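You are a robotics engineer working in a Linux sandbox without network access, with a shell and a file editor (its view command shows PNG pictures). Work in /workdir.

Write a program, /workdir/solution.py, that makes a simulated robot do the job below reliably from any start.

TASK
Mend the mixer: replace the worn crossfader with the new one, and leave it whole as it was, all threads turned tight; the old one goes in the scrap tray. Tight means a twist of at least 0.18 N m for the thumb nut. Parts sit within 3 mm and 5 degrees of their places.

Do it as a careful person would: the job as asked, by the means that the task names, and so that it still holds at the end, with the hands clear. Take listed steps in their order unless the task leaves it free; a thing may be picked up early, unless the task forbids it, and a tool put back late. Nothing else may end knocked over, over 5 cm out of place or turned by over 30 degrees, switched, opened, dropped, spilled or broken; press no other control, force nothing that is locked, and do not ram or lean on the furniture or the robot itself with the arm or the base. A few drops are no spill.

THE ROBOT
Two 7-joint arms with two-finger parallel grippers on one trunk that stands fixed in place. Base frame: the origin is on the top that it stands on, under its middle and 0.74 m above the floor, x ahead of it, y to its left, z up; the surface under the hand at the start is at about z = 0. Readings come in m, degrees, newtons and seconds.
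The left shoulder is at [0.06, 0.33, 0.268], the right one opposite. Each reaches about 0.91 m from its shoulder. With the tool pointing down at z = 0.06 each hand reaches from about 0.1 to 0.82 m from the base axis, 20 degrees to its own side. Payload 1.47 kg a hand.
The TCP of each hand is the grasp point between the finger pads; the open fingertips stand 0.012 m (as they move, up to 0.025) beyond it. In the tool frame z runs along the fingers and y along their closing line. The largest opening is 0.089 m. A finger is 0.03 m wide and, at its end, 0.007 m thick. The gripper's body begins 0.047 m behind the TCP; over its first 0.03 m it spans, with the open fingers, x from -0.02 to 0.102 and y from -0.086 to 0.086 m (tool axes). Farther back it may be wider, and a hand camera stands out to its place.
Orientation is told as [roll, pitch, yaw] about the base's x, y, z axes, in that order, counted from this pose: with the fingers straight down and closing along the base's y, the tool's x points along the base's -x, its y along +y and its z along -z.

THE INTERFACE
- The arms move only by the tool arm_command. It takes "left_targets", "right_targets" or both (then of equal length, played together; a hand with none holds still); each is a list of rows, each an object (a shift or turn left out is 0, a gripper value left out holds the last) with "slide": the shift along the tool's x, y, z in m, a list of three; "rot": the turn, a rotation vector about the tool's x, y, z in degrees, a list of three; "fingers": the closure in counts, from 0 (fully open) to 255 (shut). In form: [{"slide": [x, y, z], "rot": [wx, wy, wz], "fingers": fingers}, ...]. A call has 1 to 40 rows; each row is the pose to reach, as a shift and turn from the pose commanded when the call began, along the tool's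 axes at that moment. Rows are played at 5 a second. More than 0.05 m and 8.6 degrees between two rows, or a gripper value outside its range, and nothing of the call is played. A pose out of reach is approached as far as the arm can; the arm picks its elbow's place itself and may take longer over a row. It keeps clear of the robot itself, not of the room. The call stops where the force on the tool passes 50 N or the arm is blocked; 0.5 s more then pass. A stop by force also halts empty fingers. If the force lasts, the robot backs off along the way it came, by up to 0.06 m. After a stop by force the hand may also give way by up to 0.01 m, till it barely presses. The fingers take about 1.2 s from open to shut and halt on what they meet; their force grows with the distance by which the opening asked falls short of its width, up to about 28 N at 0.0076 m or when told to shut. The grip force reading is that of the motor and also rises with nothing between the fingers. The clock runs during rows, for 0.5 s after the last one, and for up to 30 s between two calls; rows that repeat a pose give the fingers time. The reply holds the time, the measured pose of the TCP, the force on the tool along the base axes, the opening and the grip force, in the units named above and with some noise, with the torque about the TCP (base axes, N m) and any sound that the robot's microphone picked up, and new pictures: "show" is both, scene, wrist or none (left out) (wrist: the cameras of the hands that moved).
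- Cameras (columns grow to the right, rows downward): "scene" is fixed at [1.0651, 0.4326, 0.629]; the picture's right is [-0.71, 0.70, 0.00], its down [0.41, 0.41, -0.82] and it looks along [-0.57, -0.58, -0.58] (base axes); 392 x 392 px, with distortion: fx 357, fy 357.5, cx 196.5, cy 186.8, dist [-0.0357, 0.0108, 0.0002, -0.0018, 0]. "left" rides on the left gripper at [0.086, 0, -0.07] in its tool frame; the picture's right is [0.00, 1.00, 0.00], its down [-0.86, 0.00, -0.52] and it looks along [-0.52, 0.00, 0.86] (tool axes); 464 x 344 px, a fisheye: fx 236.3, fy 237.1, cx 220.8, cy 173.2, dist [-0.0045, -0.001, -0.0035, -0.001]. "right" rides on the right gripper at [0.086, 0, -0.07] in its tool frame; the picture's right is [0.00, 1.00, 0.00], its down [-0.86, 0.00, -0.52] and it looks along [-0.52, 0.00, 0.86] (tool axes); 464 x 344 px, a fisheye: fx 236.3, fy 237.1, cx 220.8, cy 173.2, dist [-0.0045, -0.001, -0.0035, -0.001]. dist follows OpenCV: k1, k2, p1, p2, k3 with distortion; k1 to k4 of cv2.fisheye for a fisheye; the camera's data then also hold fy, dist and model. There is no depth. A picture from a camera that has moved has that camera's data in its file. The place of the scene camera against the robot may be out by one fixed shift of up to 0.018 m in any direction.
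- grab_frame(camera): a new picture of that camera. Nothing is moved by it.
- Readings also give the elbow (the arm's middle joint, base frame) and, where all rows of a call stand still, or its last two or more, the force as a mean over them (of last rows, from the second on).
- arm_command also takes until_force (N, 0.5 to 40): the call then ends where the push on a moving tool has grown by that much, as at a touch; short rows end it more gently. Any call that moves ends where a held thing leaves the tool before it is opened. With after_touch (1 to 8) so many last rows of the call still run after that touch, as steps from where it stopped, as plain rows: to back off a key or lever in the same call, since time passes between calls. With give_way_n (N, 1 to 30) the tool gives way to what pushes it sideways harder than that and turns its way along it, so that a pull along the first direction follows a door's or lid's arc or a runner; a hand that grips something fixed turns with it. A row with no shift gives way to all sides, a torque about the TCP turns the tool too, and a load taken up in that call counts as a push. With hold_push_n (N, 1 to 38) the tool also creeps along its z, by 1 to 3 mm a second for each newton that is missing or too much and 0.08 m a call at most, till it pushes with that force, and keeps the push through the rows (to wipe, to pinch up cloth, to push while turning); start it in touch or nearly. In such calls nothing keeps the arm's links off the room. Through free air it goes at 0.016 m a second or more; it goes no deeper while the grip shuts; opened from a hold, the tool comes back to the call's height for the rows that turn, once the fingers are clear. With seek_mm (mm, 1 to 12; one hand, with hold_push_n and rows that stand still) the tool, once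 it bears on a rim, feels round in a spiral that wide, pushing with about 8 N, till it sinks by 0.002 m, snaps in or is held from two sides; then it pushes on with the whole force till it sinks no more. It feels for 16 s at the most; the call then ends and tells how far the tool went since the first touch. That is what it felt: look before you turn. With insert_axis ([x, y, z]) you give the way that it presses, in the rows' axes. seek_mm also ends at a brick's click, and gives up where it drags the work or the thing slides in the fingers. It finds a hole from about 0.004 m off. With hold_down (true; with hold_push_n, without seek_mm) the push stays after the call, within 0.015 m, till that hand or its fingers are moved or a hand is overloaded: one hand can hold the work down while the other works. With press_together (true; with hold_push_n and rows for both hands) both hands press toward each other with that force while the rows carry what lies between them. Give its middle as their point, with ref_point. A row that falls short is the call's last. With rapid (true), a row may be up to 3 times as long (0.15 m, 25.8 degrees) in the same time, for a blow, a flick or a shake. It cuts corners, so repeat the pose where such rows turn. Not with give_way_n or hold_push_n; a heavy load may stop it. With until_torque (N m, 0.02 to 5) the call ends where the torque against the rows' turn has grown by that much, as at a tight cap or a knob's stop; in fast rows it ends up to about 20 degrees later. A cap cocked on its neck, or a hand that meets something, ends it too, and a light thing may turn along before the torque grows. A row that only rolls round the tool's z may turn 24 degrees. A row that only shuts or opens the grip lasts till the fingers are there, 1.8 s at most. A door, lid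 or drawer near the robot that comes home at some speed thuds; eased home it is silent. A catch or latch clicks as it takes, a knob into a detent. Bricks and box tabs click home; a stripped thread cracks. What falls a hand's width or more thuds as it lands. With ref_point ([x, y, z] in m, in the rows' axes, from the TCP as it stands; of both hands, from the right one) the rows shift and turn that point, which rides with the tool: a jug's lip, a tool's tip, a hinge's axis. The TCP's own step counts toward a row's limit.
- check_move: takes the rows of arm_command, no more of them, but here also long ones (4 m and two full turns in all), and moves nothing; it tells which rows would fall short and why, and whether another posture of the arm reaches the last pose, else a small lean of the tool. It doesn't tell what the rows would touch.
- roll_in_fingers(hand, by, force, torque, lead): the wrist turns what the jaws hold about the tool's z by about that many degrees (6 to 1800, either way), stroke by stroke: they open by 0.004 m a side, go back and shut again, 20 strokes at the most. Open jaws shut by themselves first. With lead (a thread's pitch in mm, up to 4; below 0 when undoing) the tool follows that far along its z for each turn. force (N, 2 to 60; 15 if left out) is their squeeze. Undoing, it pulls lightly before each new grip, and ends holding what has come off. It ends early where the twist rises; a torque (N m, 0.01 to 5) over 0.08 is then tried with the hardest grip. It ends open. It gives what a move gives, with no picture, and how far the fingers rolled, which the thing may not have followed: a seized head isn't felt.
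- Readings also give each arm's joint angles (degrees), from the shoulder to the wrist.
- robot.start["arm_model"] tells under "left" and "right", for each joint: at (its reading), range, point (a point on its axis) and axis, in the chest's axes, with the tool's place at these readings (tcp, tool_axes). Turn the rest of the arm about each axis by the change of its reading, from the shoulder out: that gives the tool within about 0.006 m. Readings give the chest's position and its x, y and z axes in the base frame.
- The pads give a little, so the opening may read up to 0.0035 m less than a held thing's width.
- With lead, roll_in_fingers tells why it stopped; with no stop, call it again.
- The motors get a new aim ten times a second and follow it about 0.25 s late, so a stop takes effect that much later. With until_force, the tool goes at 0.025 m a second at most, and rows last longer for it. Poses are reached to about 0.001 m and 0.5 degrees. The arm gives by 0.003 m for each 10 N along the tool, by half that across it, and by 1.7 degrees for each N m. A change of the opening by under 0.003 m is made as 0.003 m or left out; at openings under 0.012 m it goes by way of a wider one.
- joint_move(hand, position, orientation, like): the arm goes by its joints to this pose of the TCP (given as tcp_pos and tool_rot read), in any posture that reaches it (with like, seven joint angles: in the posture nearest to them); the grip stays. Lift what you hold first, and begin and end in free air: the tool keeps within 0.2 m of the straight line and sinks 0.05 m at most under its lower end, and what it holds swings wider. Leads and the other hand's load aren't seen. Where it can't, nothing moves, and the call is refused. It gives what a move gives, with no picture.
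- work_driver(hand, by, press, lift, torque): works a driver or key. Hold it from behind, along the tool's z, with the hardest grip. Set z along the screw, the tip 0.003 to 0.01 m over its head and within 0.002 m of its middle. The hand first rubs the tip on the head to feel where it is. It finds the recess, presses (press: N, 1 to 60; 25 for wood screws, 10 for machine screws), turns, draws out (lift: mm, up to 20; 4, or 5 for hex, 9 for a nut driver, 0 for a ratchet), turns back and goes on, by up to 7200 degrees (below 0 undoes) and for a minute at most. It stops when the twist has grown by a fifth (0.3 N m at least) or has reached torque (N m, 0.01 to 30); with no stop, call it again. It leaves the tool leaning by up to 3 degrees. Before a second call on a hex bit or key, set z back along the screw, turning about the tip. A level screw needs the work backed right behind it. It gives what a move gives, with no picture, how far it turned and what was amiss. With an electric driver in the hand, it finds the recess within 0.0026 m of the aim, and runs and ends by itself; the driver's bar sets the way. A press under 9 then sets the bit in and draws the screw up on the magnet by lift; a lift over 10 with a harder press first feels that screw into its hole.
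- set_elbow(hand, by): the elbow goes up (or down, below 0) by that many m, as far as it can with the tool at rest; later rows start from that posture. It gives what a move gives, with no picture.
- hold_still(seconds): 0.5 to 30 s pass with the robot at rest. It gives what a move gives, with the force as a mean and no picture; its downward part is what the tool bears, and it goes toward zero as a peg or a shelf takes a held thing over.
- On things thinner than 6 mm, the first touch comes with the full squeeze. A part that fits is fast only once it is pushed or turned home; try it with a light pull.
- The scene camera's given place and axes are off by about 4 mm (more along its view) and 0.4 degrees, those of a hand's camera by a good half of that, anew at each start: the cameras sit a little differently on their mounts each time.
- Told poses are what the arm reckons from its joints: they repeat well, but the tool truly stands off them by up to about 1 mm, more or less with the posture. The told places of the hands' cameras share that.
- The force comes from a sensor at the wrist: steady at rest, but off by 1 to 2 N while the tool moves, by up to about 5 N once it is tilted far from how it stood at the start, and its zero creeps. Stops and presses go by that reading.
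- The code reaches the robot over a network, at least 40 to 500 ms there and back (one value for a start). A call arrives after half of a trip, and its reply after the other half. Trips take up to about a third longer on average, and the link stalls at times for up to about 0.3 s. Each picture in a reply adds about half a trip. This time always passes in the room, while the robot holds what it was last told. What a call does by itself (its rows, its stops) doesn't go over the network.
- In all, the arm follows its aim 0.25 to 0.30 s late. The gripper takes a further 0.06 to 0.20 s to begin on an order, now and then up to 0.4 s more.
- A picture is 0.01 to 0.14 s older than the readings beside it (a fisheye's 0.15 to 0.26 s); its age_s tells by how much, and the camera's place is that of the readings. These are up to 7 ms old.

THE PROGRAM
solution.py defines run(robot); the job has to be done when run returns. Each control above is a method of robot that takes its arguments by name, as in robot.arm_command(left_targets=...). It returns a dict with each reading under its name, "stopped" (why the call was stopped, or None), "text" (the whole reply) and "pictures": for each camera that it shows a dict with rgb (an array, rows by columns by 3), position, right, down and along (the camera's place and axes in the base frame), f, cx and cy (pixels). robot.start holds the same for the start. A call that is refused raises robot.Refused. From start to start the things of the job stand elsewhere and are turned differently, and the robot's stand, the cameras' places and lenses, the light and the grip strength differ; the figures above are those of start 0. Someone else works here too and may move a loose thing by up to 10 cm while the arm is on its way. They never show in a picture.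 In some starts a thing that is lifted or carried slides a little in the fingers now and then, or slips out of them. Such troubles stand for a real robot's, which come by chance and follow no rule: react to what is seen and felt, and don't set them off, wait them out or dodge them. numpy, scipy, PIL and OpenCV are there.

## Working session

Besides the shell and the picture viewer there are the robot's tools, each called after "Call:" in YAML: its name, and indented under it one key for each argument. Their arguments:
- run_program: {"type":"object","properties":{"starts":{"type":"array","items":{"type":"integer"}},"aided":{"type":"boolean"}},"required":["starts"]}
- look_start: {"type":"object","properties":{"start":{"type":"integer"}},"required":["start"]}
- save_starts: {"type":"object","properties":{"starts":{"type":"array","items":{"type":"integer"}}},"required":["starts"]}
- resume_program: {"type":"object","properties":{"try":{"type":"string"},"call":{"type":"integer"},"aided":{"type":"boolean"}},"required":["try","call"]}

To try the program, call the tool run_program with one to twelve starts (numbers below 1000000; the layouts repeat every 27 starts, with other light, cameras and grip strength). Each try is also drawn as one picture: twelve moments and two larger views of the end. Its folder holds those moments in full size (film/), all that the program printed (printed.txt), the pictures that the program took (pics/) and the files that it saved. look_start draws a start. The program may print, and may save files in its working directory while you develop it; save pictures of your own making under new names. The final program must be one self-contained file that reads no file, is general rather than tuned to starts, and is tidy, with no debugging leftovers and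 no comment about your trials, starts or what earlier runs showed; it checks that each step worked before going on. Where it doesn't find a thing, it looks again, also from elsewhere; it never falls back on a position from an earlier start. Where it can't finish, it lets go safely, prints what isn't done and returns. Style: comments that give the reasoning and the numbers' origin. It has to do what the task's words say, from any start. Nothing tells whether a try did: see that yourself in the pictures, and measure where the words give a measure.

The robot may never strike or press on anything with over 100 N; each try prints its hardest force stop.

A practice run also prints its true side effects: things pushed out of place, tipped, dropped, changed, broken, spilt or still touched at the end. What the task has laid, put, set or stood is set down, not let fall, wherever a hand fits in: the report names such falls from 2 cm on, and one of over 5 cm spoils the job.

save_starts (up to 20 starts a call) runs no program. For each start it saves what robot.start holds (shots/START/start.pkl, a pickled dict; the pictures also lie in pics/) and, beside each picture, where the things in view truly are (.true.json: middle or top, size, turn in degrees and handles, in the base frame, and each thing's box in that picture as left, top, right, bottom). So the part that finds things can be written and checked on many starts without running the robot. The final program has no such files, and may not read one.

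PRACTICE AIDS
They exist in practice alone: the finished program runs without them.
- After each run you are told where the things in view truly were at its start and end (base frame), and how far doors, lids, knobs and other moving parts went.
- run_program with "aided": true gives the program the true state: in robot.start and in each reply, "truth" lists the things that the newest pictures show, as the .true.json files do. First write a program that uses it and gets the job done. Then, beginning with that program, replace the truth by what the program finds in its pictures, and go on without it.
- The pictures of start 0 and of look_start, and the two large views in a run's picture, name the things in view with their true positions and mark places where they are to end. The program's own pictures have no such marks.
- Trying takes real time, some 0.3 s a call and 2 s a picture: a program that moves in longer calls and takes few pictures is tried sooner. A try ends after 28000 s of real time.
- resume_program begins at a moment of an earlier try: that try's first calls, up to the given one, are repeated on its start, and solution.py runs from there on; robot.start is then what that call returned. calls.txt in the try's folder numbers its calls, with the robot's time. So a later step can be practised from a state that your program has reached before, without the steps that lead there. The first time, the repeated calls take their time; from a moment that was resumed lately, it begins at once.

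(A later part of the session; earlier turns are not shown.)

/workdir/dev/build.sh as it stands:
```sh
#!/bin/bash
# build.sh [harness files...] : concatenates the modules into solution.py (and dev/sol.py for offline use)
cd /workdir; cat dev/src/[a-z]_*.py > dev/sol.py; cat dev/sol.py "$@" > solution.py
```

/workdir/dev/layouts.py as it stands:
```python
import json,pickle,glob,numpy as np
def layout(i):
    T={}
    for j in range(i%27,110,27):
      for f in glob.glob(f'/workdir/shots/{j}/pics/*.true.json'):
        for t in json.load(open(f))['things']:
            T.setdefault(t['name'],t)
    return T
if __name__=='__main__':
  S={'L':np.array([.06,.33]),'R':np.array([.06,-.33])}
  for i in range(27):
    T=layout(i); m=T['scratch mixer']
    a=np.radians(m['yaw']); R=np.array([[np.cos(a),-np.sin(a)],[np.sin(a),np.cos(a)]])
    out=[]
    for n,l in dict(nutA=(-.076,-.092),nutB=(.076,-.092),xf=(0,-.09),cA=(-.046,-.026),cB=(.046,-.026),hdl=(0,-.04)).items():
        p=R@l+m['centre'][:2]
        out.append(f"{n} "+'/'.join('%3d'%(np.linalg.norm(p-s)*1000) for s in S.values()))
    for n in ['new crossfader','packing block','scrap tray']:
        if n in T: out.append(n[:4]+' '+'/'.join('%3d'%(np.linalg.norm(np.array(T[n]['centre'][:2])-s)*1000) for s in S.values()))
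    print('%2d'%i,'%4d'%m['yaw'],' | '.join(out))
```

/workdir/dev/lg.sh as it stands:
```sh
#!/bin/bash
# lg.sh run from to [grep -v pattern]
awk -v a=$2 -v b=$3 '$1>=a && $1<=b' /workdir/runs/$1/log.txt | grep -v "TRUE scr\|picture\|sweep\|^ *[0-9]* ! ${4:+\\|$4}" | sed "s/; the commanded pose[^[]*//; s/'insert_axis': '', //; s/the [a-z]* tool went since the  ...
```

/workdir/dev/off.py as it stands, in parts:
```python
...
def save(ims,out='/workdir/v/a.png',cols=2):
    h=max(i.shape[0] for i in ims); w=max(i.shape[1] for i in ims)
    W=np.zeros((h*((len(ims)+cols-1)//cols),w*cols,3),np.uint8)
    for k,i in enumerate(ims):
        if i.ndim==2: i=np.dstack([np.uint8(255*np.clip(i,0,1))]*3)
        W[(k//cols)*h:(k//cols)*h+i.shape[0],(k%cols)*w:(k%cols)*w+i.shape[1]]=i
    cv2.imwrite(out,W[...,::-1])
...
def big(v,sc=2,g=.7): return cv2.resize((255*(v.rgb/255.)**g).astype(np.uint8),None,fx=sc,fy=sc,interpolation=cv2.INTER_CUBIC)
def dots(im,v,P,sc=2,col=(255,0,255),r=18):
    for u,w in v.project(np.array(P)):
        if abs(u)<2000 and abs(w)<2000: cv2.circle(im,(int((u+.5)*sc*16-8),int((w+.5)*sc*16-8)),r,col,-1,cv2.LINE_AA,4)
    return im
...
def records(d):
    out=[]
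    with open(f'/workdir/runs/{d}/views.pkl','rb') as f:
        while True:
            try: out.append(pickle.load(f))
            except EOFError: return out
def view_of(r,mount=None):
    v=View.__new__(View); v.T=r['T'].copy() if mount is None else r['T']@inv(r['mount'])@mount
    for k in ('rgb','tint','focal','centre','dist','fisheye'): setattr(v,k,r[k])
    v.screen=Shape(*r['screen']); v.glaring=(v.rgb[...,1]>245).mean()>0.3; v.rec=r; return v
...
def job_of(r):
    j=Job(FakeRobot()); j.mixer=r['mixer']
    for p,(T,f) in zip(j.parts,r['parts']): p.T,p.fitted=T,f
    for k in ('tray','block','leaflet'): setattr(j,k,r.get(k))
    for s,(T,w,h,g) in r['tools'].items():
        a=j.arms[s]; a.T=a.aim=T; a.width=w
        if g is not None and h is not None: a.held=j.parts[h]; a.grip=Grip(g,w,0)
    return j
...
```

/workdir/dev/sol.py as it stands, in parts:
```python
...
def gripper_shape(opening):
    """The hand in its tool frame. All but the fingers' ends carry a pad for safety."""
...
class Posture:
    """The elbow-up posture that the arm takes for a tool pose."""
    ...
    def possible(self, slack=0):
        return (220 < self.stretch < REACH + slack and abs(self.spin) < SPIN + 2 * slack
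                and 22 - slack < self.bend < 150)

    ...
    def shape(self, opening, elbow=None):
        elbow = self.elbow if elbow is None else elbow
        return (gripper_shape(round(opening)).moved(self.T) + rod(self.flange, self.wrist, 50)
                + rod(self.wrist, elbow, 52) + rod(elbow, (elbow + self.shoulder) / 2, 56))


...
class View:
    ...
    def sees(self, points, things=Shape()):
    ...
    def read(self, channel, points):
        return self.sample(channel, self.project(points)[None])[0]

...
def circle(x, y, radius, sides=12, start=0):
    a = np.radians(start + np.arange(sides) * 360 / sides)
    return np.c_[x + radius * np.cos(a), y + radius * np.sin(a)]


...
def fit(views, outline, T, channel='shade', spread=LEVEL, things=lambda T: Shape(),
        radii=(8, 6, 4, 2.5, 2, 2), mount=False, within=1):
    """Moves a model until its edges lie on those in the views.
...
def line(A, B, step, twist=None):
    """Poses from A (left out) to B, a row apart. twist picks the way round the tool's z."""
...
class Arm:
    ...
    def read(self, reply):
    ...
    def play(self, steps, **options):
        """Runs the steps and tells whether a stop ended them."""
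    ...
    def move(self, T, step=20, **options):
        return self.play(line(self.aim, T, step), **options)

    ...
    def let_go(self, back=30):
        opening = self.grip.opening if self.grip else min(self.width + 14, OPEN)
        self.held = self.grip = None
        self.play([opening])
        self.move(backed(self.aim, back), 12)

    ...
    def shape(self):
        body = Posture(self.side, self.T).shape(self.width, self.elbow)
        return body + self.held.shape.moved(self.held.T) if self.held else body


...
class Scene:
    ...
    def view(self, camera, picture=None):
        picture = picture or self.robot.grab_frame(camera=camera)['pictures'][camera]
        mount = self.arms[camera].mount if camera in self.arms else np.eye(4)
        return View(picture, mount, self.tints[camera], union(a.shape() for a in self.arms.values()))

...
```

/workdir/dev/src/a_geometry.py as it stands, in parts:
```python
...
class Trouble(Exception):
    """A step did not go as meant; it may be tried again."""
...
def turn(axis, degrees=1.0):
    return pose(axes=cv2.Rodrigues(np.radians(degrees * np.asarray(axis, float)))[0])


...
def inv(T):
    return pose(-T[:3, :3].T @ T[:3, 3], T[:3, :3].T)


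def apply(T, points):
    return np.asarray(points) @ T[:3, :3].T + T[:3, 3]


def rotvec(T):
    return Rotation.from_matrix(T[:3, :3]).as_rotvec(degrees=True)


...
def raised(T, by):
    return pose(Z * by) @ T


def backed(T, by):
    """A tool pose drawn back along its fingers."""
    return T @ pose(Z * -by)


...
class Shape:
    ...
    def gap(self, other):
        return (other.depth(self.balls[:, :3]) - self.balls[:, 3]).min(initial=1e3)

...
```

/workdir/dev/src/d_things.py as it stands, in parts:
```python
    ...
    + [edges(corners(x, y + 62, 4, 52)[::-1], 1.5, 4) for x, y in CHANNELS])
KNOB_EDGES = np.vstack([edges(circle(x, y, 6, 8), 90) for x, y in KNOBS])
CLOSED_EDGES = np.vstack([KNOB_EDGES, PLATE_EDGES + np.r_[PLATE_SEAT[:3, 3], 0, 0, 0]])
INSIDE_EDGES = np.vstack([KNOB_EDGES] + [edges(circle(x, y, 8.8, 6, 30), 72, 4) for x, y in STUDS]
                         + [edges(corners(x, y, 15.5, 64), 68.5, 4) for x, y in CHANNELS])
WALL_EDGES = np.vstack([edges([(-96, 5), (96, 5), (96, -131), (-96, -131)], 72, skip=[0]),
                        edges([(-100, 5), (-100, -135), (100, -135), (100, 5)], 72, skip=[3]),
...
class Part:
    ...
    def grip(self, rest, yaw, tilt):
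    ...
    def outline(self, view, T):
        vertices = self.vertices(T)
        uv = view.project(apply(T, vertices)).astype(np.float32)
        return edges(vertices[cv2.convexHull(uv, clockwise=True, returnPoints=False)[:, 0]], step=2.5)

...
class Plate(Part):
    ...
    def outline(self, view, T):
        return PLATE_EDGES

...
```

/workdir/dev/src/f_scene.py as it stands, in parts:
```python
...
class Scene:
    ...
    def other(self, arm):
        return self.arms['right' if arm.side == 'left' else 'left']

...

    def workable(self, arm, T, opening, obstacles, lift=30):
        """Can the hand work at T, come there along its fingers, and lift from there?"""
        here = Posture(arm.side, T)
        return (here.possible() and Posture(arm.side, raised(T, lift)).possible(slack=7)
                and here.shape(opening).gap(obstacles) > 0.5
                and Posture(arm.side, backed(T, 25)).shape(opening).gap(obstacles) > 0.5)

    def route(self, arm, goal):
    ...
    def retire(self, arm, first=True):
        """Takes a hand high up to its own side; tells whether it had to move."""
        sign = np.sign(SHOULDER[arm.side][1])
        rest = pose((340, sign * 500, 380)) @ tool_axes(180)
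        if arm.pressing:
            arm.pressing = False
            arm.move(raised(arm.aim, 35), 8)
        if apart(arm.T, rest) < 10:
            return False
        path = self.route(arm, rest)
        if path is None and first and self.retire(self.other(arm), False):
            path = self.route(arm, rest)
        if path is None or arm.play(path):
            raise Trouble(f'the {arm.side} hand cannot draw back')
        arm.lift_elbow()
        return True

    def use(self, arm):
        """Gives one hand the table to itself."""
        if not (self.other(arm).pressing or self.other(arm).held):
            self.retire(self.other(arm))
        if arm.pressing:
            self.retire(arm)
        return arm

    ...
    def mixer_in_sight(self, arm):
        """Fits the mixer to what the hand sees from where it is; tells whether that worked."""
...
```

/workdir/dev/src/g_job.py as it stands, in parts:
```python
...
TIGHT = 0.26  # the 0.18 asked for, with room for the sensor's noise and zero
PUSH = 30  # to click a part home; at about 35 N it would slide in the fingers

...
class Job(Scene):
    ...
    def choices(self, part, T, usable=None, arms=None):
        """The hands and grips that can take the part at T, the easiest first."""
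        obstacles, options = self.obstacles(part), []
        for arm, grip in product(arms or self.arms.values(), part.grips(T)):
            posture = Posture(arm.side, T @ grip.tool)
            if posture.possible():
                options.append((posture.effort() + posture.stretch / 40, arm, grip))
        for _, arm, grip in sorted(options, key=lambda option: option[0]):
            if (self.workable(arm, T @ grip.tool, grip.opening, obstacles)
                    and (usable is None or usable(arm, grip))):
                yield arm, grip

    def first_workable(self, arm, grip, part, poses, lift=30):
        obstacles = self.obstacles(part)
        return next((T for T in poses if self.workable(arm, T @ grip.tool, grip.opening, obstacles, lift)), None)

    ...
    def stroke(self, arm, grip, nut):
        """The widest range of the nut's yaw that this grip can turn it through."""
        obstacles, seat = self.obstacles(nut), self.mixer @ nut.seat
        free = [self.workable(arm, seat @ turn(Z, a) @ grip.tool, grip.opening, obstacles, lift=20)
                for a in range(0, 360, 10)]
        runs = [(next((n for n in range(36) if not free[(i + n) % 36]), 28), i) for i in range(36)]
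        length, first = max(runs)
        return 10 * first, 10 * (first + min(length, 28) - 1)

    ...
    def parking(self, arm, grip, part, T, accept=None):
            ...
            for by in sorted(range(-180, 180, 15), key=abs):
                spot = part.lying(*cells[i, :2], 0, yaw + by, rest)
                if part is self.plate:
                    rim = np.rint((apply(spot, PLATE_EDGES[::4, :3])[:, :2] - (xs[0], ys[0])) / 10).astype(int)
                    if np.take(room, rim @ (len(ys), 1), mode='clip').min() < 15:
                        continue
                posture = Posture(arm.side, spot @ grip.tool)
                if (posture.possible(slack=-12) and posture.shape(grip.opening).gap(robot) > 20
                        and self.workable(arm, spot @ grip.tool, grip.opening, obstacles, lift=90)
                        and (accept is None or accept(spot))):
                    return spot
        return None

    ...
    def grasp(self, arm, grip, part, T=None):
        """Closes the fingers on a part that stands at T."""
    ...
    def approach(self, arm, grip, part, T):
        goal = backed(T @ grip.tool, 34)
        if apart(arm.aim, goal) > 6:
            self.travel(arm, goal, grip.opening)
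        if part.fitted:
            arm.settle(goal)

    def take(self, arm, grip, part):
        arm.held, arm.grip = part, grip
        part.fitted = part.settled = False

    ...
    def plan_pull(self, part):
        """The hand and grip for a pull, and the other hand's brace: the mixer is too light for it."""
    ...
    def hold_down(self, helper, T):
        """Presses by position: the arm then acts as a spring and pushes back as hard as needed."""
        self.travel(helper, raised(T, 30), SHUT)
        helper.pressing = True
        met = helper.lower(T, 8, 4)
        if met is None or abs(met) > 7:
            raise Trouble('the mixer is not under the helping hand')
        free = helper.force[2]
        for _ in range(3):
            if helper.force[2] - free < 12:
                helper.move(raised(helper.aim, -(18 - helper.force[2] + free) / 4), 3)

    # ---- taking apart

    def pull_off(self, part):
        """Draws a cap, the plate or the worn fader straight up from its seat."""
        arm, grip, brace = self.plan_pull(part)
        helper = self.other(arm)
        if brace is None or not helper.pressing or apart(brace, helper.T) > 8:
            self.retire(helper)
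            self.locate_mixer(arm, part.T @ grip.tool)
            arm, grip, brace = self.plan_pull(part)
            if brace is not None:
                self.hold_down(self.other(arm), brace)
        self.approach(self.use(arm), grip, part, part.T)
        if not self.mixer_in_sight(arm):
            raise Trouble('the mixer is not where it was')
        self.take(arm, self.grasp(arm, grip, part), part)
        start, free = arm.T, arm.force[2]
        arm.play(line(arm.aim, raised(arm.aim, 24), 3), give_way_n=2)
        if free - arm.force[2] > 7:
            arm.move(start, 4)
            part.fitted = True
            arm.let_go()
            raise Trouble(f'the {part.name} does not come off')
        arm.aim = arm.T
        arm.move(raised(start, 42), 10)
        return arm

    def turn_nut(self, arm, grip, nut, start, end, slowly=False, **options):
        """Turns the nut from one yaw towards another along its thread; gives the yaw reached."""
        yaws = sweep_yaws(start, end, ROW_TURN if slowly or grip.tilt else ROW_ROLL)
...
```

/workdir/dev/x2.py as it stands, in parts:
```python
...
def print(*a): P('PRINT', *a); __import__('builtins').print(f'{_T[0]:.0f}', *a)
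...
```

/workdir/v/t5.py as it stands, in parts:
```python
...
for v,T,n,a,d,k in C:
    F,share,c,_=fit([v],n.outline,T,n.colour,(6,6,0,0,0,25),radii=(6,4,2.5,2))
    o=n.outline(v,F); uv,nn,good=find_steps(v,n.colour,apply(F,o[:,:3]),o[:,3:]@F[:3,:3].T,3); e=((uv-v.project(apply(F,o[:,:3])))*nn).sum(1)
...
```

```bash
cd /workdir && python3 - <<'E'
import re
def sub(f,a,b,n=1):
    s=open(f).read(); assert s.count(a)>=1,(f,a); 
    if n==1: assert s.count(a)==1,(f,a,s.count(a))
    open(f,'w').write(s.replace(a,b))
d='dev/src/d_things.py'; f='dev/src/f_scene.py'; g='dev/src/g_job.py'
sub(d,"circle(x, y, 6, 8), 90)","circle(x, y, 6.3, 8), 90)")
sub(d,"circle(x, y, 8.8, 6, 30)","circle(x, y, 8.4, 6, 30)")
sub(d,"[(-96, 5), (96, 5), (96, -131), (-96, -131)]","[(-95.5, 5), (95.5, 5), (95.5, -131), (-95.5, -131)]")
sub(f,'''    def workable(self, arm, T, opening, obstacles, lift=30):
        """Can the hand work at T, come there along its fingers, and lift from there?"""
        here = Posture(arm.side, T)
        return (here.possible() and Posture(arm.side, raised(T, lift)).possible(slack=7)
                and here.shape(opening).gap(obstacles) > 0.5
                and Posture(arm.side, backed(T, 25)).shape(opening).gap(obstacles) > 0.5)
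''','''    def workable(self, arm, grip, T, obstacles, lift=30):
        """Can the hand come along its fingers to a part at T, close on it, and lift it?"""
        T = T @ grip.tool
        here = Posture(arm.side, T)
        return (here.possible() and Posture(arm.side, raised(T, lift)).possible(slack=7)
                and all(here.shape(width).gap(obstacles) > 0.5 for width in (grip.opening, grip.width))
                and Posture(arm.side, backed(T, 25)).shape(grip.opening).gap(obstacles) > 0.5)
''')
sub(f,"arm.move(raised(arm.aim, 35), 8)","arm.move(raised(arm.T, 25), 8)")
sub(g,"self.workable(arm, T @ grip.tool, grip.opening, obstacles)\n","self.workable(arm, grip, T, obstacles)\n")
sub(g,"self.workable(arm, T @ grip.tool, grip.opening, obstacles, lift)","self.workable(arm, grip, T, obstacles, lift)")
sub(g,'''[self.workable(arm, seat @ turn(Z, a) @ grip.tool, grip.opening, obstacles, lift=20)
                for a in range(0, 360, 10)]''','''[self.workable(arm, grip, seat @ turn(Z, a), obstacles, lift=20) for a in range(0, 360, 10)]''')
sub(g,"self.workable(arm, spot @ grip.tool, grip.opening, obstacles, lift=90)","self.workable(arm, grip, spot, obstacles, lift=90)")
sub(g,'''        free = helper.force[2]
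        for _ in range(3):
            if helper.force[2] - free < 12:
                helper.move(raised(helper.aim, -(18 - helper.force[2] + free) / 4), 3)
''','''        free = helper.force[2]
        for _ in range(7):  # it gives 1.3 to 3.3 N a millimetre, by how far it is stretched
            missing = BRACE - (helper.force[2] - free)
            if missing > 0:
                helper.move(raised(helper.aim, -min(missing / 3.3 + 1.5, 7)), 3)
''')
sub(g,"PUSH = 30 ","BRACE = 25  # on the mixer's middle, this keeps it down against a pull of as much\nPUSH = 30 ")
sub(g,'''            arm, grip, brace = self.plan_pull(part)
            if brace is not None:
                self.hold_down(self.other(arm), brace)
        self.approach(self.use(arm), grip, part, part.T)
        if not self.mixer_in_sight(arm):
            raise Trouble('the mixer is not where it was')
        self.take(arm, self.grasp(arm, grip, part), part)
        start, free = arm.T, arm.force[2]
        arm.play(line(arm.aim, raised(arm.aim, 24), 3), give_way_n=2)
        if free - arm.force[2] > 7:
            arm.move(start, 4)
            part.fitted = True
            arm.let_go()
            raise Trouble(f'the {part.name} does not come off')
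        arm.aim = arm.T
        arm.move(raised(start, 42), 10)
        return arm
''','''            arm, grip, brace = self.plan_pull(part)
            helper = self.other(arm)
        for _ in range(2):  # where one hand bars the other's way, they come in the other order
            if brace is not None and not helper.pressing:
                self.hold_down(helper, brace)
            self.approach(self.use(arm), grip, part, part.T)
        if brace is not None and not helper.pressing:
            raise Trouble("the hands are in each other's way")
        if not self.mixer_in_sight(arm):
            raise Trouble('the mixer is not where it was')
        self.take(arm, self.grasp(arm, grip, part), part)
        start, free = arm.T, arm.force[2]
        for pulled in range(15, 61, 15):  # the arm stretches like a spring until the part pops out
            arm.play(line(arm.aim, raised(arm.aim, 15), 3), give_way_n=2)
            if free - arm.force[2] < 5:
                arm.aim = arm.T
                arm.move(raised(start, 42), 10)
                return arm
            if free - arm.force[2] > 32:
                break
        arm.move(raised(arm.aim, -pulled), 4)
        part.fitted = True
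        arm.let_go()
        raise Trouble(f'the {part.name} does not come off')
''')
E
grep -n "workable" dev/src/*.py; dev/build.sh; python3 v/t6.py; grep -h -A4 "grasped" runs/015_start*/log.txt runs/014*/log.txt | grep -B1 give_way | cut -c1-170 | head -60
```

```text
dev/src/f_scene.py:44:    def workable(self, arm, grip, T, obstacles, lift=30):
dev/src/g_job.py:34:            if (self.workable(arm, grip, T, obstacles)
dev/src/g_job.py:38:    def first_workable(self, arm, grip, part, poses, lift=30):
dev/src/g_job.py:40:        return next((T for T in poses if self.workable(arm, grip, T, obstacles, lift)), None)
dev/src/g_job.py:46:        return self.first_workable(arm, grip, part, [self.mixer @ part.seat @ turn(Z, a) for a in part.yaws])
dev/src/g_job.py:53:        return self.first_workable(arm, grip, self.worn, poses, lift=45)
dev/src/g_job.py:58:        free = [self.workable(arm, grip, seat @ turn(Z, a), obstacles, lift=20) for a in range(0, 360, 10)]
dev/src/g_job.py:108:                        and self.workable(arm, grip, spot, obstacles, lift=90)
[  0.73 134.72   0.25   0.31   0.14] [ 0.06 34.05  1.34  0.7   0.22] [0.56 0.61 0.64 0.66 0.66 0.66 0.67 0.69]
knob 812 good 0.9 median out mm 0.15 sd 0.36
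stud 793 good 0.87 median out mm -0.1 sd 0.36
chan 1,-0 111 good 0.92 median out mm 0.31 sd 0.32
chan 0,-1 1132 good 0.9 median out mm 0.02 sd 0.22
chan -1,-0 97 good 0.82 median out mm -0.22 sd 0.43
chan 0,1 942 good 0.92 median out mm -0.01 sd 0.27
chan 1,0 99 good 0.88 median out mm 0.27 sd 0.28
chan -1,0 90 good 0.91 median out mm -0.18 sd 0.44
side96 1366 good 0.75 median out mm 0.61 sd 0.44
front-131 223 good 0.92 median out mm -0.04 sd 0.12
panel 949 good 0.89 median out mm -0.36 sd 0.27
front-135 600 good 0.88 median out mm -0.01 sd 0.07
 112       grasped grip(w14 (-0.4 0.0 20.1) z(0.00 0.00 -1.00))
 115     #46 l 8r (655.2 221.7 129.8) (0 -3 149) F(-0.3 0.1 0.1) Tz 0.00 w14.0 j7 -9 {'give_way_n': 2}  [('heard', 'pop')]
--
 170       grasped grip(w22 (-0.0 -0.5 19.7) z(0.00 0.00 -1.00))
 172     #70 l 9r (576.0 215.3 130.5) (0 -2 149) F(-0.2 -0.1 0.4) Tz 0.00 w21.9 j7 -9 {'give_way_n': 2}  [('heard', 'pop')]
--
 198       grasped grip(w22 (0.0 0.1 19.9) z(0.00 0.00 -1.00))
 201     #83 l 9r (622.4 294.7 130.9) (-0 -2 149) F(-0.1 0.0 0.2) Tz 0.00 w21.9 j7 -19 {'give_way_n': 2}  [('heard', 'pop')]
--
 464       grasped grip(w10 (0.0 24.0 34.8) z(0.00 0.00 -1.00))
 467     #166 l 9r (606.2 251.3 132.7) (0 0 150) F(0.4 0.0 -1.7) Tz 0.01 w10.0 j7 -23 {'give_way_n': 2}  
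--
 107       grasped grip(w22 (-0.0 -1.4 22.5) z(0.00 0.14 -0.99))
 110     #44 l 9r (738.3 100.7 133.1) (2 6 119) F(-0.1 0.3 0.1) Tz 0.00 w22.0 j7 -39 {'give_way_n': 2}  [('heard', 'pop')]
--
 158       grasped grip(w14 (2.1 0.0 21.7) z(-0.14 0.00 -0.99))
 161     #67 l 9r (704.1 30.5 132.1) (2 7 119) F(0.3 0.3 0.4) Tz 0.00 w13.9 j7 -33 {'give_way_n': 2}  [('heard', 'pop')]
--
 185       grasped grip(w14 (-0.4 0.0 19.1) z(0.00 0.00 -1.00))
 187     #80 l 8r (659.9 109.7 130.1) (1 -1 119) F(-0.3 0.2 0.2) Tz -0.01 w13.9 j7 -34 {'give_way_n': 2}  [('heard', 'pop')]
--
 580       grasped grip(w10 (-0.0 23.3 34.8) z(0.00 0.00 -1.00))
 582     #205 l 9r (688.5 73.6 132.1) (0 0 -151) F(0.1 0.0 -2.0) Tz 0.01 w9.9 j7 51 {'give_way_n': 2}  
--
 621       grasped grip(w18 (2.5 0.0 21.1) z(-0.14 0.00 -0.99))
 623     #227 l 9r (734.9 105.9 80.0) (3 5 120) F(2.1 1.6 -17.8) Tz 0.03 w18.0 j7 -42 {'give_way_n': 2}  
--
 670       grasped grip(w18 (2.1 0.0 21.1) z(-0.14 0.00 -0.99))
 672     #250 l 9r (732.4 105.5 102.3) (0 8 119) F(0.1 0.1 -0.2) Tz 0.02 w18.0 j7 -41 {'give_way_n': 2}  
--
  89       grasped grip(w14 (0.3 0.0 19.5) z(0.00 0.00 -1.00))
  92     #41 l 8r (687.5 85.5 130.5) (1 -2 147) F(0.4 0.3 0.4) Tz 0.00 w14.1 j7 -3 {'give_way_n': 2}  [('heard', 'pop')]
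--
 137       grasped grip(w22 (0.0 0.1 20.1) z(0.00 0.00 -1.00))
 139     #64 l 9r (610.2 80.4 129.8) (0 -4 147) F(0.6 -0.1 0.2) Tz 0.00 w22.0 j7 1 {'give_way_n': 2}  [('heard', 'pop')]
--
 185       grasped grip(w22 (0.0 0.7 19.4) z(0.00 0.00 -1.00))
 187     #86 l 9r (658.0 159.8 129.7) (0 -2 147) F(0.6 0.5 0.4) Tz 0.01 w22.0 j7 -9 {'give_way_n': 2}  [('heard', 'pop')]
--
 432       grasped grip(w10 (-0.0 23.5 33.9) z(0.00 0.00 -1.00))
 434     #178 l 9r (641.0 115.3 131.8) (-0 -0 147) F(0.3 0.0 -2.1) Tz 0.01 w10.1 j7 -11 {'give_way_n': 2}  
--
  93       grasped grip(w14 (-0.5 0.0 19.8) z(0.00 0.00 -1.00))
  95     #43 l 8r (662.3 242.5 130.3) (-2 -2 -149) F(-0.1 0.3 -0.4) Tz -0.01 w14.1 j7 48 {'give_way_n': 2}  [('heard', 'pop')]
--
 139       grasped grip(w14 (-0.2 0.0 19.7) z(0.00 0.00 -1.00))
 141     #66 l 8r (630.4 169.1 130.4) (2 -2 121) F(0.4 0.0 -0.3) Tz -0.02 w14.1 j7 -34 {'give_way_n': 2}  [('heard', 'pop')]
--
 164       grasped grip(w22 (0.0 0.3 20.0) z(0.00 0.00 -1.00))
 167     #79 l 9r (581.4 249.6 130.4) (-1 -1 -149) F(0.1 -0.2 0.0) Tz 0.00 w22.0 j7 42 {'give_way_n': 2}  [('heard', 'pop')]
--
 395       grasped grip(w10 (0.0 24.3 34.4) z(0.00 0.00 -1.00))
 397     #163 l 9r (612.3 215.5 132.5) (0 -0 -149) F(0.0 0.1 -1.8) Tz 0.00 w10.1 j7 43 {'give_way_n': 2}  
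--
 100       grasped grip(w22 (-0.0 -0.0 20.5) z(0.00 0.00 -1.00))
 102     #42 l 8r (655.4 166.6 130.9) (2 -3 144) F(-0.3 -0.1 0.0) Tz -0.01 w22.0 j7 -12 {'give_way_n': 2}  [('heard', 'pop')]
--
 150       grasped grip(w14 (0.2 0.0 19.5) z(0.00 0.00 -1.00))
 152     #65 l 9r (654.1 87.2 129.9) (1 -2 144) F(-0.1 0.3 -0.1) Tz 0.01 w14.0 j7 -6 {'give_way_n': 2}  [('heard', 'pop')]
--
```

```bash
cd /workdir && sed -i 's/(-95.5, 5), (95.5, 5), (95.5, -131), (-95.5, -131)/(-95, 5), (95, 5), (95, -131), (-95, -131)/' dev/src/d_things.py && dev/build.sh && cat > v/t7.py <<'E'
import sys; sys.path.insert(0,'/workdir/dev')
from off import *
ims=[]
for d in sys.argv[1:]:
  for k,r in enumerate(records(d)):
    if r['cam']=='scene': continue
    j=job_of(r); a=j.arms[r['cam']]
    if not a.held: continue
    part=a.held; view=view_of(r); view.T=inv(a.T)@view.T; view.screen=gripper_shape(round(a.width))
    T0=inv(a.grip.tool)
    T,share,count,_=fit([view],part.outline,T0,part.colour,(3,0.5,3,0.3,4,0.5))
    print(d,k,part.name,a.width,'share %.2f n %d'%(share,count),(T-T0)[:3,3].round(1),rotvec(T@inv(T0)).round(1))
    o=part.outline(view,T); P=apply(T,o[:,:3]); P=P[view.sees(P)]
    ims.append(dots(big(view,1),view,P,1,r=10))
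save(ims[:12],cols=3)
E
python3 v/t7.py 014_start0 015_start31
```

```text
014_start0 26 worn crossfader 76.0 share 0.59 n 34 [-2.5 -0.   1.2] [-0.2  1.3  0.5]
014_start0 28 new crossfader 18.0 share 0.67 n 32 [ 3.3  0.1 -7.3] [-0.   3.5 -0. ]
014_start0 29 new crossfader 18.0 share 0.58 n 28 [ 3.2  0.2 -7.4] [0.  3.6 0.1]
014_start0 32 fader plate 10.0 share 0.74 n 136 [-0.8 -0.1 -0.2] [-0.3  0.2 -0.1]
014_start0 34 thumb nut 25.5 share 0.44 n 7 [-3.2 -0.  -2.2] [ 0.  -0.5  0. ]
014_start0 36 thumb nut 25.3 share 0.19 n 3 [-0.9  0.  -1.2] [-0.  -0.2 -0. ]
014_start0 40 thumb nut 24.8 share 0.25 n 4 [-0.3 -0.  -0.3] [ 0.  -0.2  0. ]
```

View /workdir/v/a.png

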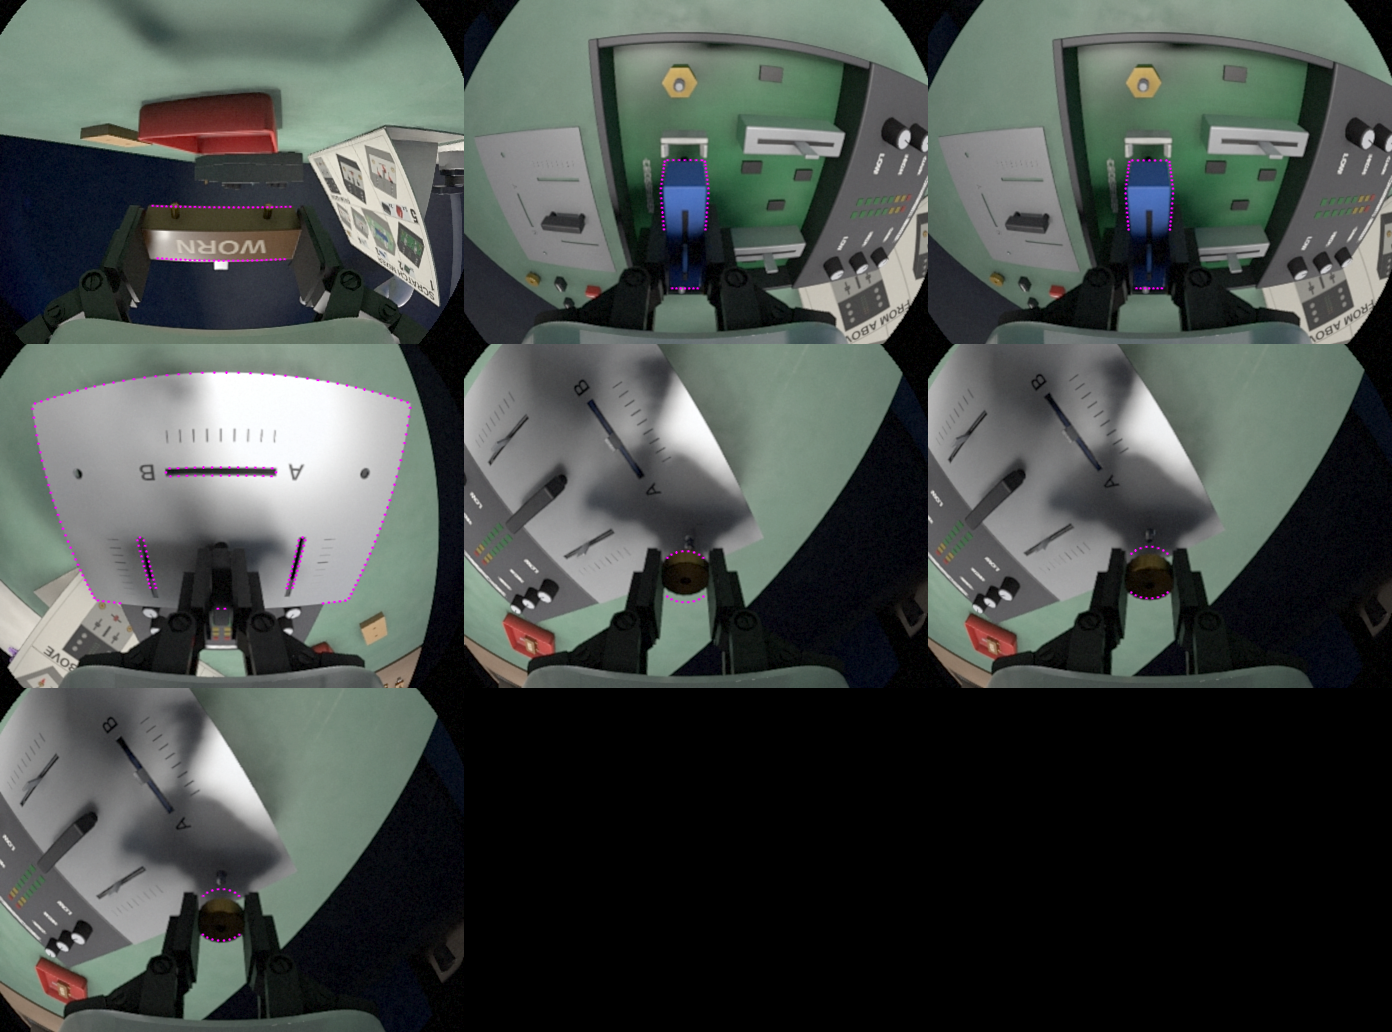

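```bash
cd /workdir && t=$(grep "> push_on new" runs/014_start0/log.txt | head -1 | awk '{print $1}'); W=200 dev/lg.sh 014_start0 $t $((t+130)) | head -75
```

```text
 586 #234 r 3r (548.5 -324.9 57.7) (0 0 178) F(0.0 -0.3 0.0) Tz -0.01 w88.7 j7 5 
 586 > push_on new crossfader
 586 > fetch new crossfader function
 586 > find new crossfader right (594.0 -156.0 22.2) yaw 135.0 up (0.00 -0.00 -1.00)
 592 #235 r 20r (620.6 -184.0 113.1) (-0 0 -45) F(-0.3 -0.7 -0.2) Tz -0.02 w88.7 j7 -110 
 592 view 27 right
 592 recognise new crossfader 0 starts 0.00 None
 592 TRUE new crossfader (584 -149 9) -137.0 90
 592 recognise new crossfader 12 starts 1.19 (588.5 -156.0 9.0) yaw -137.5 up (-0.00 1.00 0.00)
 592 TRUE new crossfader (584 -149 9) -137.0 90
 592 > grasp right grip(w76 (0.0 13.2 0.0) z(0.00 -1.00 -0.00)) new crossfader
 598 #237 r 25r (587.7 -156.5 56.3) (-0 -0 133) F(-0.3 -0.6 -0.3) Tz -0.01 w88.7 j7 64 
 601 #238 r 7r (588.0 -156.2 22.2) (-0 -0 133) F(-0.4 -0.5 0.2) Tz -0.02 w88.7 j7 64 {'until_force': 6} 
 603 #239 r 1r (588.0 -156.2 22.6) (-0 -0 133) F(-0.3 -0.7 0.3) Tz -0.02 w76.0 j7 64 
 603 grasped grip(w76 (-0.0 13.6 0.2) z(0.00 -1.00 -0.00))
 604 #240 r 3r (587.5 -156.1 47.7) (-0 -0 133) F(-0.3 -0.6 -0.4) Tz -0.03 w76.0 j7 64 
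 604 > hand_over right function
 608 #241 r 13r (456.7 -221.6 98.1) (-0 -58 75) F(-2.4 -1.8 1.6) Tz -0.25 w76.0 j7 32 
 609 #242 r 1r (456.5 -221.3 98.0) (-0 -58 75) F(-2.4 -1.8 1.7) Tz -0.26 w76.0 j7 32 
 610 #243 r 1r (457.4 -220.8 96.9) (1 -58 74) F(-2.2 -2.2 1.7) Tz -0.23 w76.0 j7 33 
 616 #244 l 24r (473.4 -164.1 168.0) (32 0 165) F(-0.1 0.2 0.2) Tz 0.03 w32.0 j7 12 
 616 > grasp left grip(w18 (0.0 0.0 19.7) z(0.00 0.00 -1.00)) new crossfader
 618 #245 l 3r (469.5 -181.8 136.1) (32 -0 165) F(0.0 0.4 0.0) Tz 0.04 w32.0 j7 12 
 620 #246 l 7r (464.9 -199.1 107.2) (32 -0 165) F(-0.3 0.1 -0.2) Tz 0.05 w32.0 j7 12 {'until_force': 6} 
 622 #247 l 1r (464.9 -199.4 107.5) (32 -0 165) F(-0.4 -0.9 0.4) Tz 0.29 w18.0 j7 12 
 622 grasped grip(w18 (-1.6 0.0 21.2) z(0.00 0.00 -1.00))
 623 #248 r 1r (457.2 -220.8 96.7) (1 -58 74) F(-2.5 -2.0 2.1) Tz -0.27 w88.7 j7 32 
 625 #249 r 4r (441.1 -278.7 134.0) (1 -58 74) F(-2.9 -1.9 2.1) Tz -0.31 w88.7 j7 37 
 626 #250 l 1r (464.8 -199.4 107.4) (32 -0 165) F(-0.2 -0.1 0.2) Tz 0.04 w18.0 j7 12 
 631 #251 r 22r (340.8 -500.0 379.4) (0 -0 -180) F(-0.5 -0.2 -0.2) Tz -0.02 w88.7 j7 -24 
 631 > offer left function
 636 #252 l 21r (651.6 165.1 110.2) (-0 0 145) F(0.0 0.2 -0.6) Tz 0.01 w18.0 j7 -16 
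 636 view 28 left
 636 mixer (596.3 93.7 0.0) yaw 144.7 share 0.72 n 104 
 636 > check_hold left
 636 view 29 left
 636 hold grip(w18 (-1.6 0.0 21.2) z(0.00 0.00 -1.00))
 638 #255 l 1r (651.7 166.4 100.7) (-0 0 145) F(-0.1 -0.1 -0.3) Tz 0.02 w18.0 j7 -16 
 639 #256 l 1r (650.1 166.1 99.5) (-0 0 145) F(-0.3 0.2 -0.5) Tz 0.01 w18.0 j7 -16 
 641 #257 l 8r (651.2 166.4 84.0) (-0 0 145) F(3.2 0.1 -1.8) Tz -0.06 w18.0 j7 -16 {'until_force': 3.5} row 6: TOUCH
 649 #258 l 5r (652.1 166.2 76.9) (1 -1 145) F(0.7 0.0 0.8) Tz -0.10 w18.0 j7 -16 {'hold_push_n': 30, 'seek_mm': 4} row 5: SANK[('went', [0.001, -0.0003, -0.006]), ('heard', 'snap')]
 650 #259 l 1r (652.0 166.3 76.7) (1 -1 145) F(-0.1 -0.1 0.0) Tz 0.01 w32.0 j7 -16 
 652 #260 l 3r (652.4 165.7 106.8) (1 -1 145) F(-0.1 -0.2 0.3) Tz 0.00 w32.0 j7 -17 
 652 > push_on fader plate
 652 > locate_mixer left
 653 #261 l 4r (621.4 145.3 190.7) (1 -1 145) F(0.2 0.1 0.1) Tz 0.04 w32.0 j7 -14 
 653 view 30 left
 653 mixer (596.0 93.2 0.0) yaw 144.7 share 0.73 n 154 
 653 > fetch fader plate function
 653 > find fader plate left (675.9 321.0 36.0) yaw 54.3 up (0.00 0.00 -1.00)
 658 #263 l 13r (682.4 332.3 147.2) (-0 -0 -126) F(-0.2 0.2 -0.1) Tz 0.02 w32.0 j7 51 
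 658 view 31 left
 658 recognise fader plate 1 starts 0.78 (690.6 340.4 1.5) yaw 144.4
 658 TRUE fader plate (690 341 13) 144.0 0
 658 recognise fader plate 2 starts 0.77 (690.6 340.4 1.5) yaw 144.4
 658 TRUE fader plate (690 341 13) 144.0 0
 658 > grasp left grip(w10 (0.0 24.0 34.5) z(0.00 0.00 -1.00)) fader plate
 660 #265 l 1r (682.9 332.4 148.3) (0 -0 -126) F(0.2 -0.1 -0.1) Tz 0.01 w24.0 j7 51 
 662 #266 l 4r (675.7 320.9 69.4) (-0 -0 -126) F(-0.2 -0.2 -0.2) Tz 0.02 w24.0 j7 52 
 664 #267 l 7r (676.1 320.8 35.0) (-0 -0 -126) F(-0.1 0.1 0.2) Tz 0.02 w24.0 j7 51 {'until_force': 6} 
 666 #268 l 1r (676.1 320.9 35.1) (0 -0 -126) F(-0.6 -0.1 0.0) Tz 0.07 w10.0 j7 51 
 666 grasped grip(w10 (0.0 24.3 33.6) z(0.00 0.00 -1.00))
 667 #269 l 3r (675.5 320.8 60.2) (-0 -0 -126) F(0.1 -0.5 -2.2) Tz 0.02 w10.0 j7 52 
 667 > offer left function
 670 #270 l 12r (618.1 124.3 135.3) (-0 0 -125) F(-0.3 0.4 -2.0) Tz 0.01 w10.0 j7 73 
 670 > check_hold left
 670 view 32 left
 670 hold grip(w10 (-0.2 23.4 33.5) z(0.00 0.00 -1.00))
 672 #272 l 1r (619.0 124.1 126.7) (-0 0 -125) F(0.1 -0.3 -1.4) Tz 0.01 w10.0 j7 73 
 673 #273 l 1r (618.8 124.6 126.9) (-0 -0 -125) F(0.3 -0.1 -1.6) Tz 0.02 w10.0 j7 73 
 675 #274 l 8r (618.9 125.0 107.2) (-0 -0 -125) F(-0.2 -0.2 -1.0) Tz 0.01 w10.0 j7 73 {'until_force': 5} row 8: TOUCH
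 677 #275 l 1r (618.1 125.2 106.6) (-0 -1 -125) F(0.1 0.0 -0.1) Tz 0.02 w24.5 j7 73 
 678 #276 l 3r (618.2 125.2 137.1) (-0 -0 -125) F(0.1 0.1 -0.3) Tz 0.01 w24.5 j7 73 
 678 > screw_on thumb nut
 678 > fetch thumb nut function
```

```bash
cd /workdir && sed -i "s/radii=(6,4,2.5,2))/radii=(6,4,2.5,2.5),within=1.4)/" v/t5.py && for n in "thumb nut" "crossfader cap" "channel fader cap" "new cross"; do python3 v/t5.py "$n" 014_start0 015_start29 015_start31 015_start38 015_start50 013_start0; done;  python3 v/t5.py "thumb nut" 014_start0 015_start29 015_start31 015_start38 015_start50 013_start0
```

```text
thumb nut 49 share marks dx dy dyaw bias: mean [ 0.73  0.   -0.42 -0.39  2.13 -0.45] std [0.26 0.   0.84 1.08 2.81 0.81] shares [0.   0.   0.   0.   0.12 0.42 0.62 0.62 0.67 0.67 0.71 0.71]
crossfader cap 16 share marks dx dy dyaw bias: mean [ 0.8   0.29 -0.31  0.15 -0.49 -0.12] std [0.13 0.03 1.26 1.21 1.1  0.35] shares [0.53 0.61 0.63 0.63 0.76 0.76 0.79 0.82 0.85 0.85 0.87 0.89]
channel fader cap 34 share marks dx dy dyaw bias: mean [ 0.83  0.3  -0.38  0.19 -0.07 -0.08] std [0.09 0.   0.72 1.29 1.85 0.25] shares [0.58 0.61 0.66 0.71 0.71 0.74 0.76 0.77 0.79 0.79 0.82 0.82]
new cross 7 share marks dx dy dyaw bias: mean [ 0.31  0.26  1.32  2.39  0.07 -2.05] std [0.33 0.12 2.11 2.67 0.71 1.51] shares [0.   0.11 0.13 0.14 0.14 0.81 0.83]
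thumb nut 49 share marks dx dy dyaw bias: mean [ 0.73  0.   -0.42 -0.39  2.13 -0.45] std [0.26 0.   0.84 1.08 2.81 0.81] shares [0.   0.   0.   0.   0.12 0.42 0.62 0.62 0.67 0.67 0.71 0.71]
```

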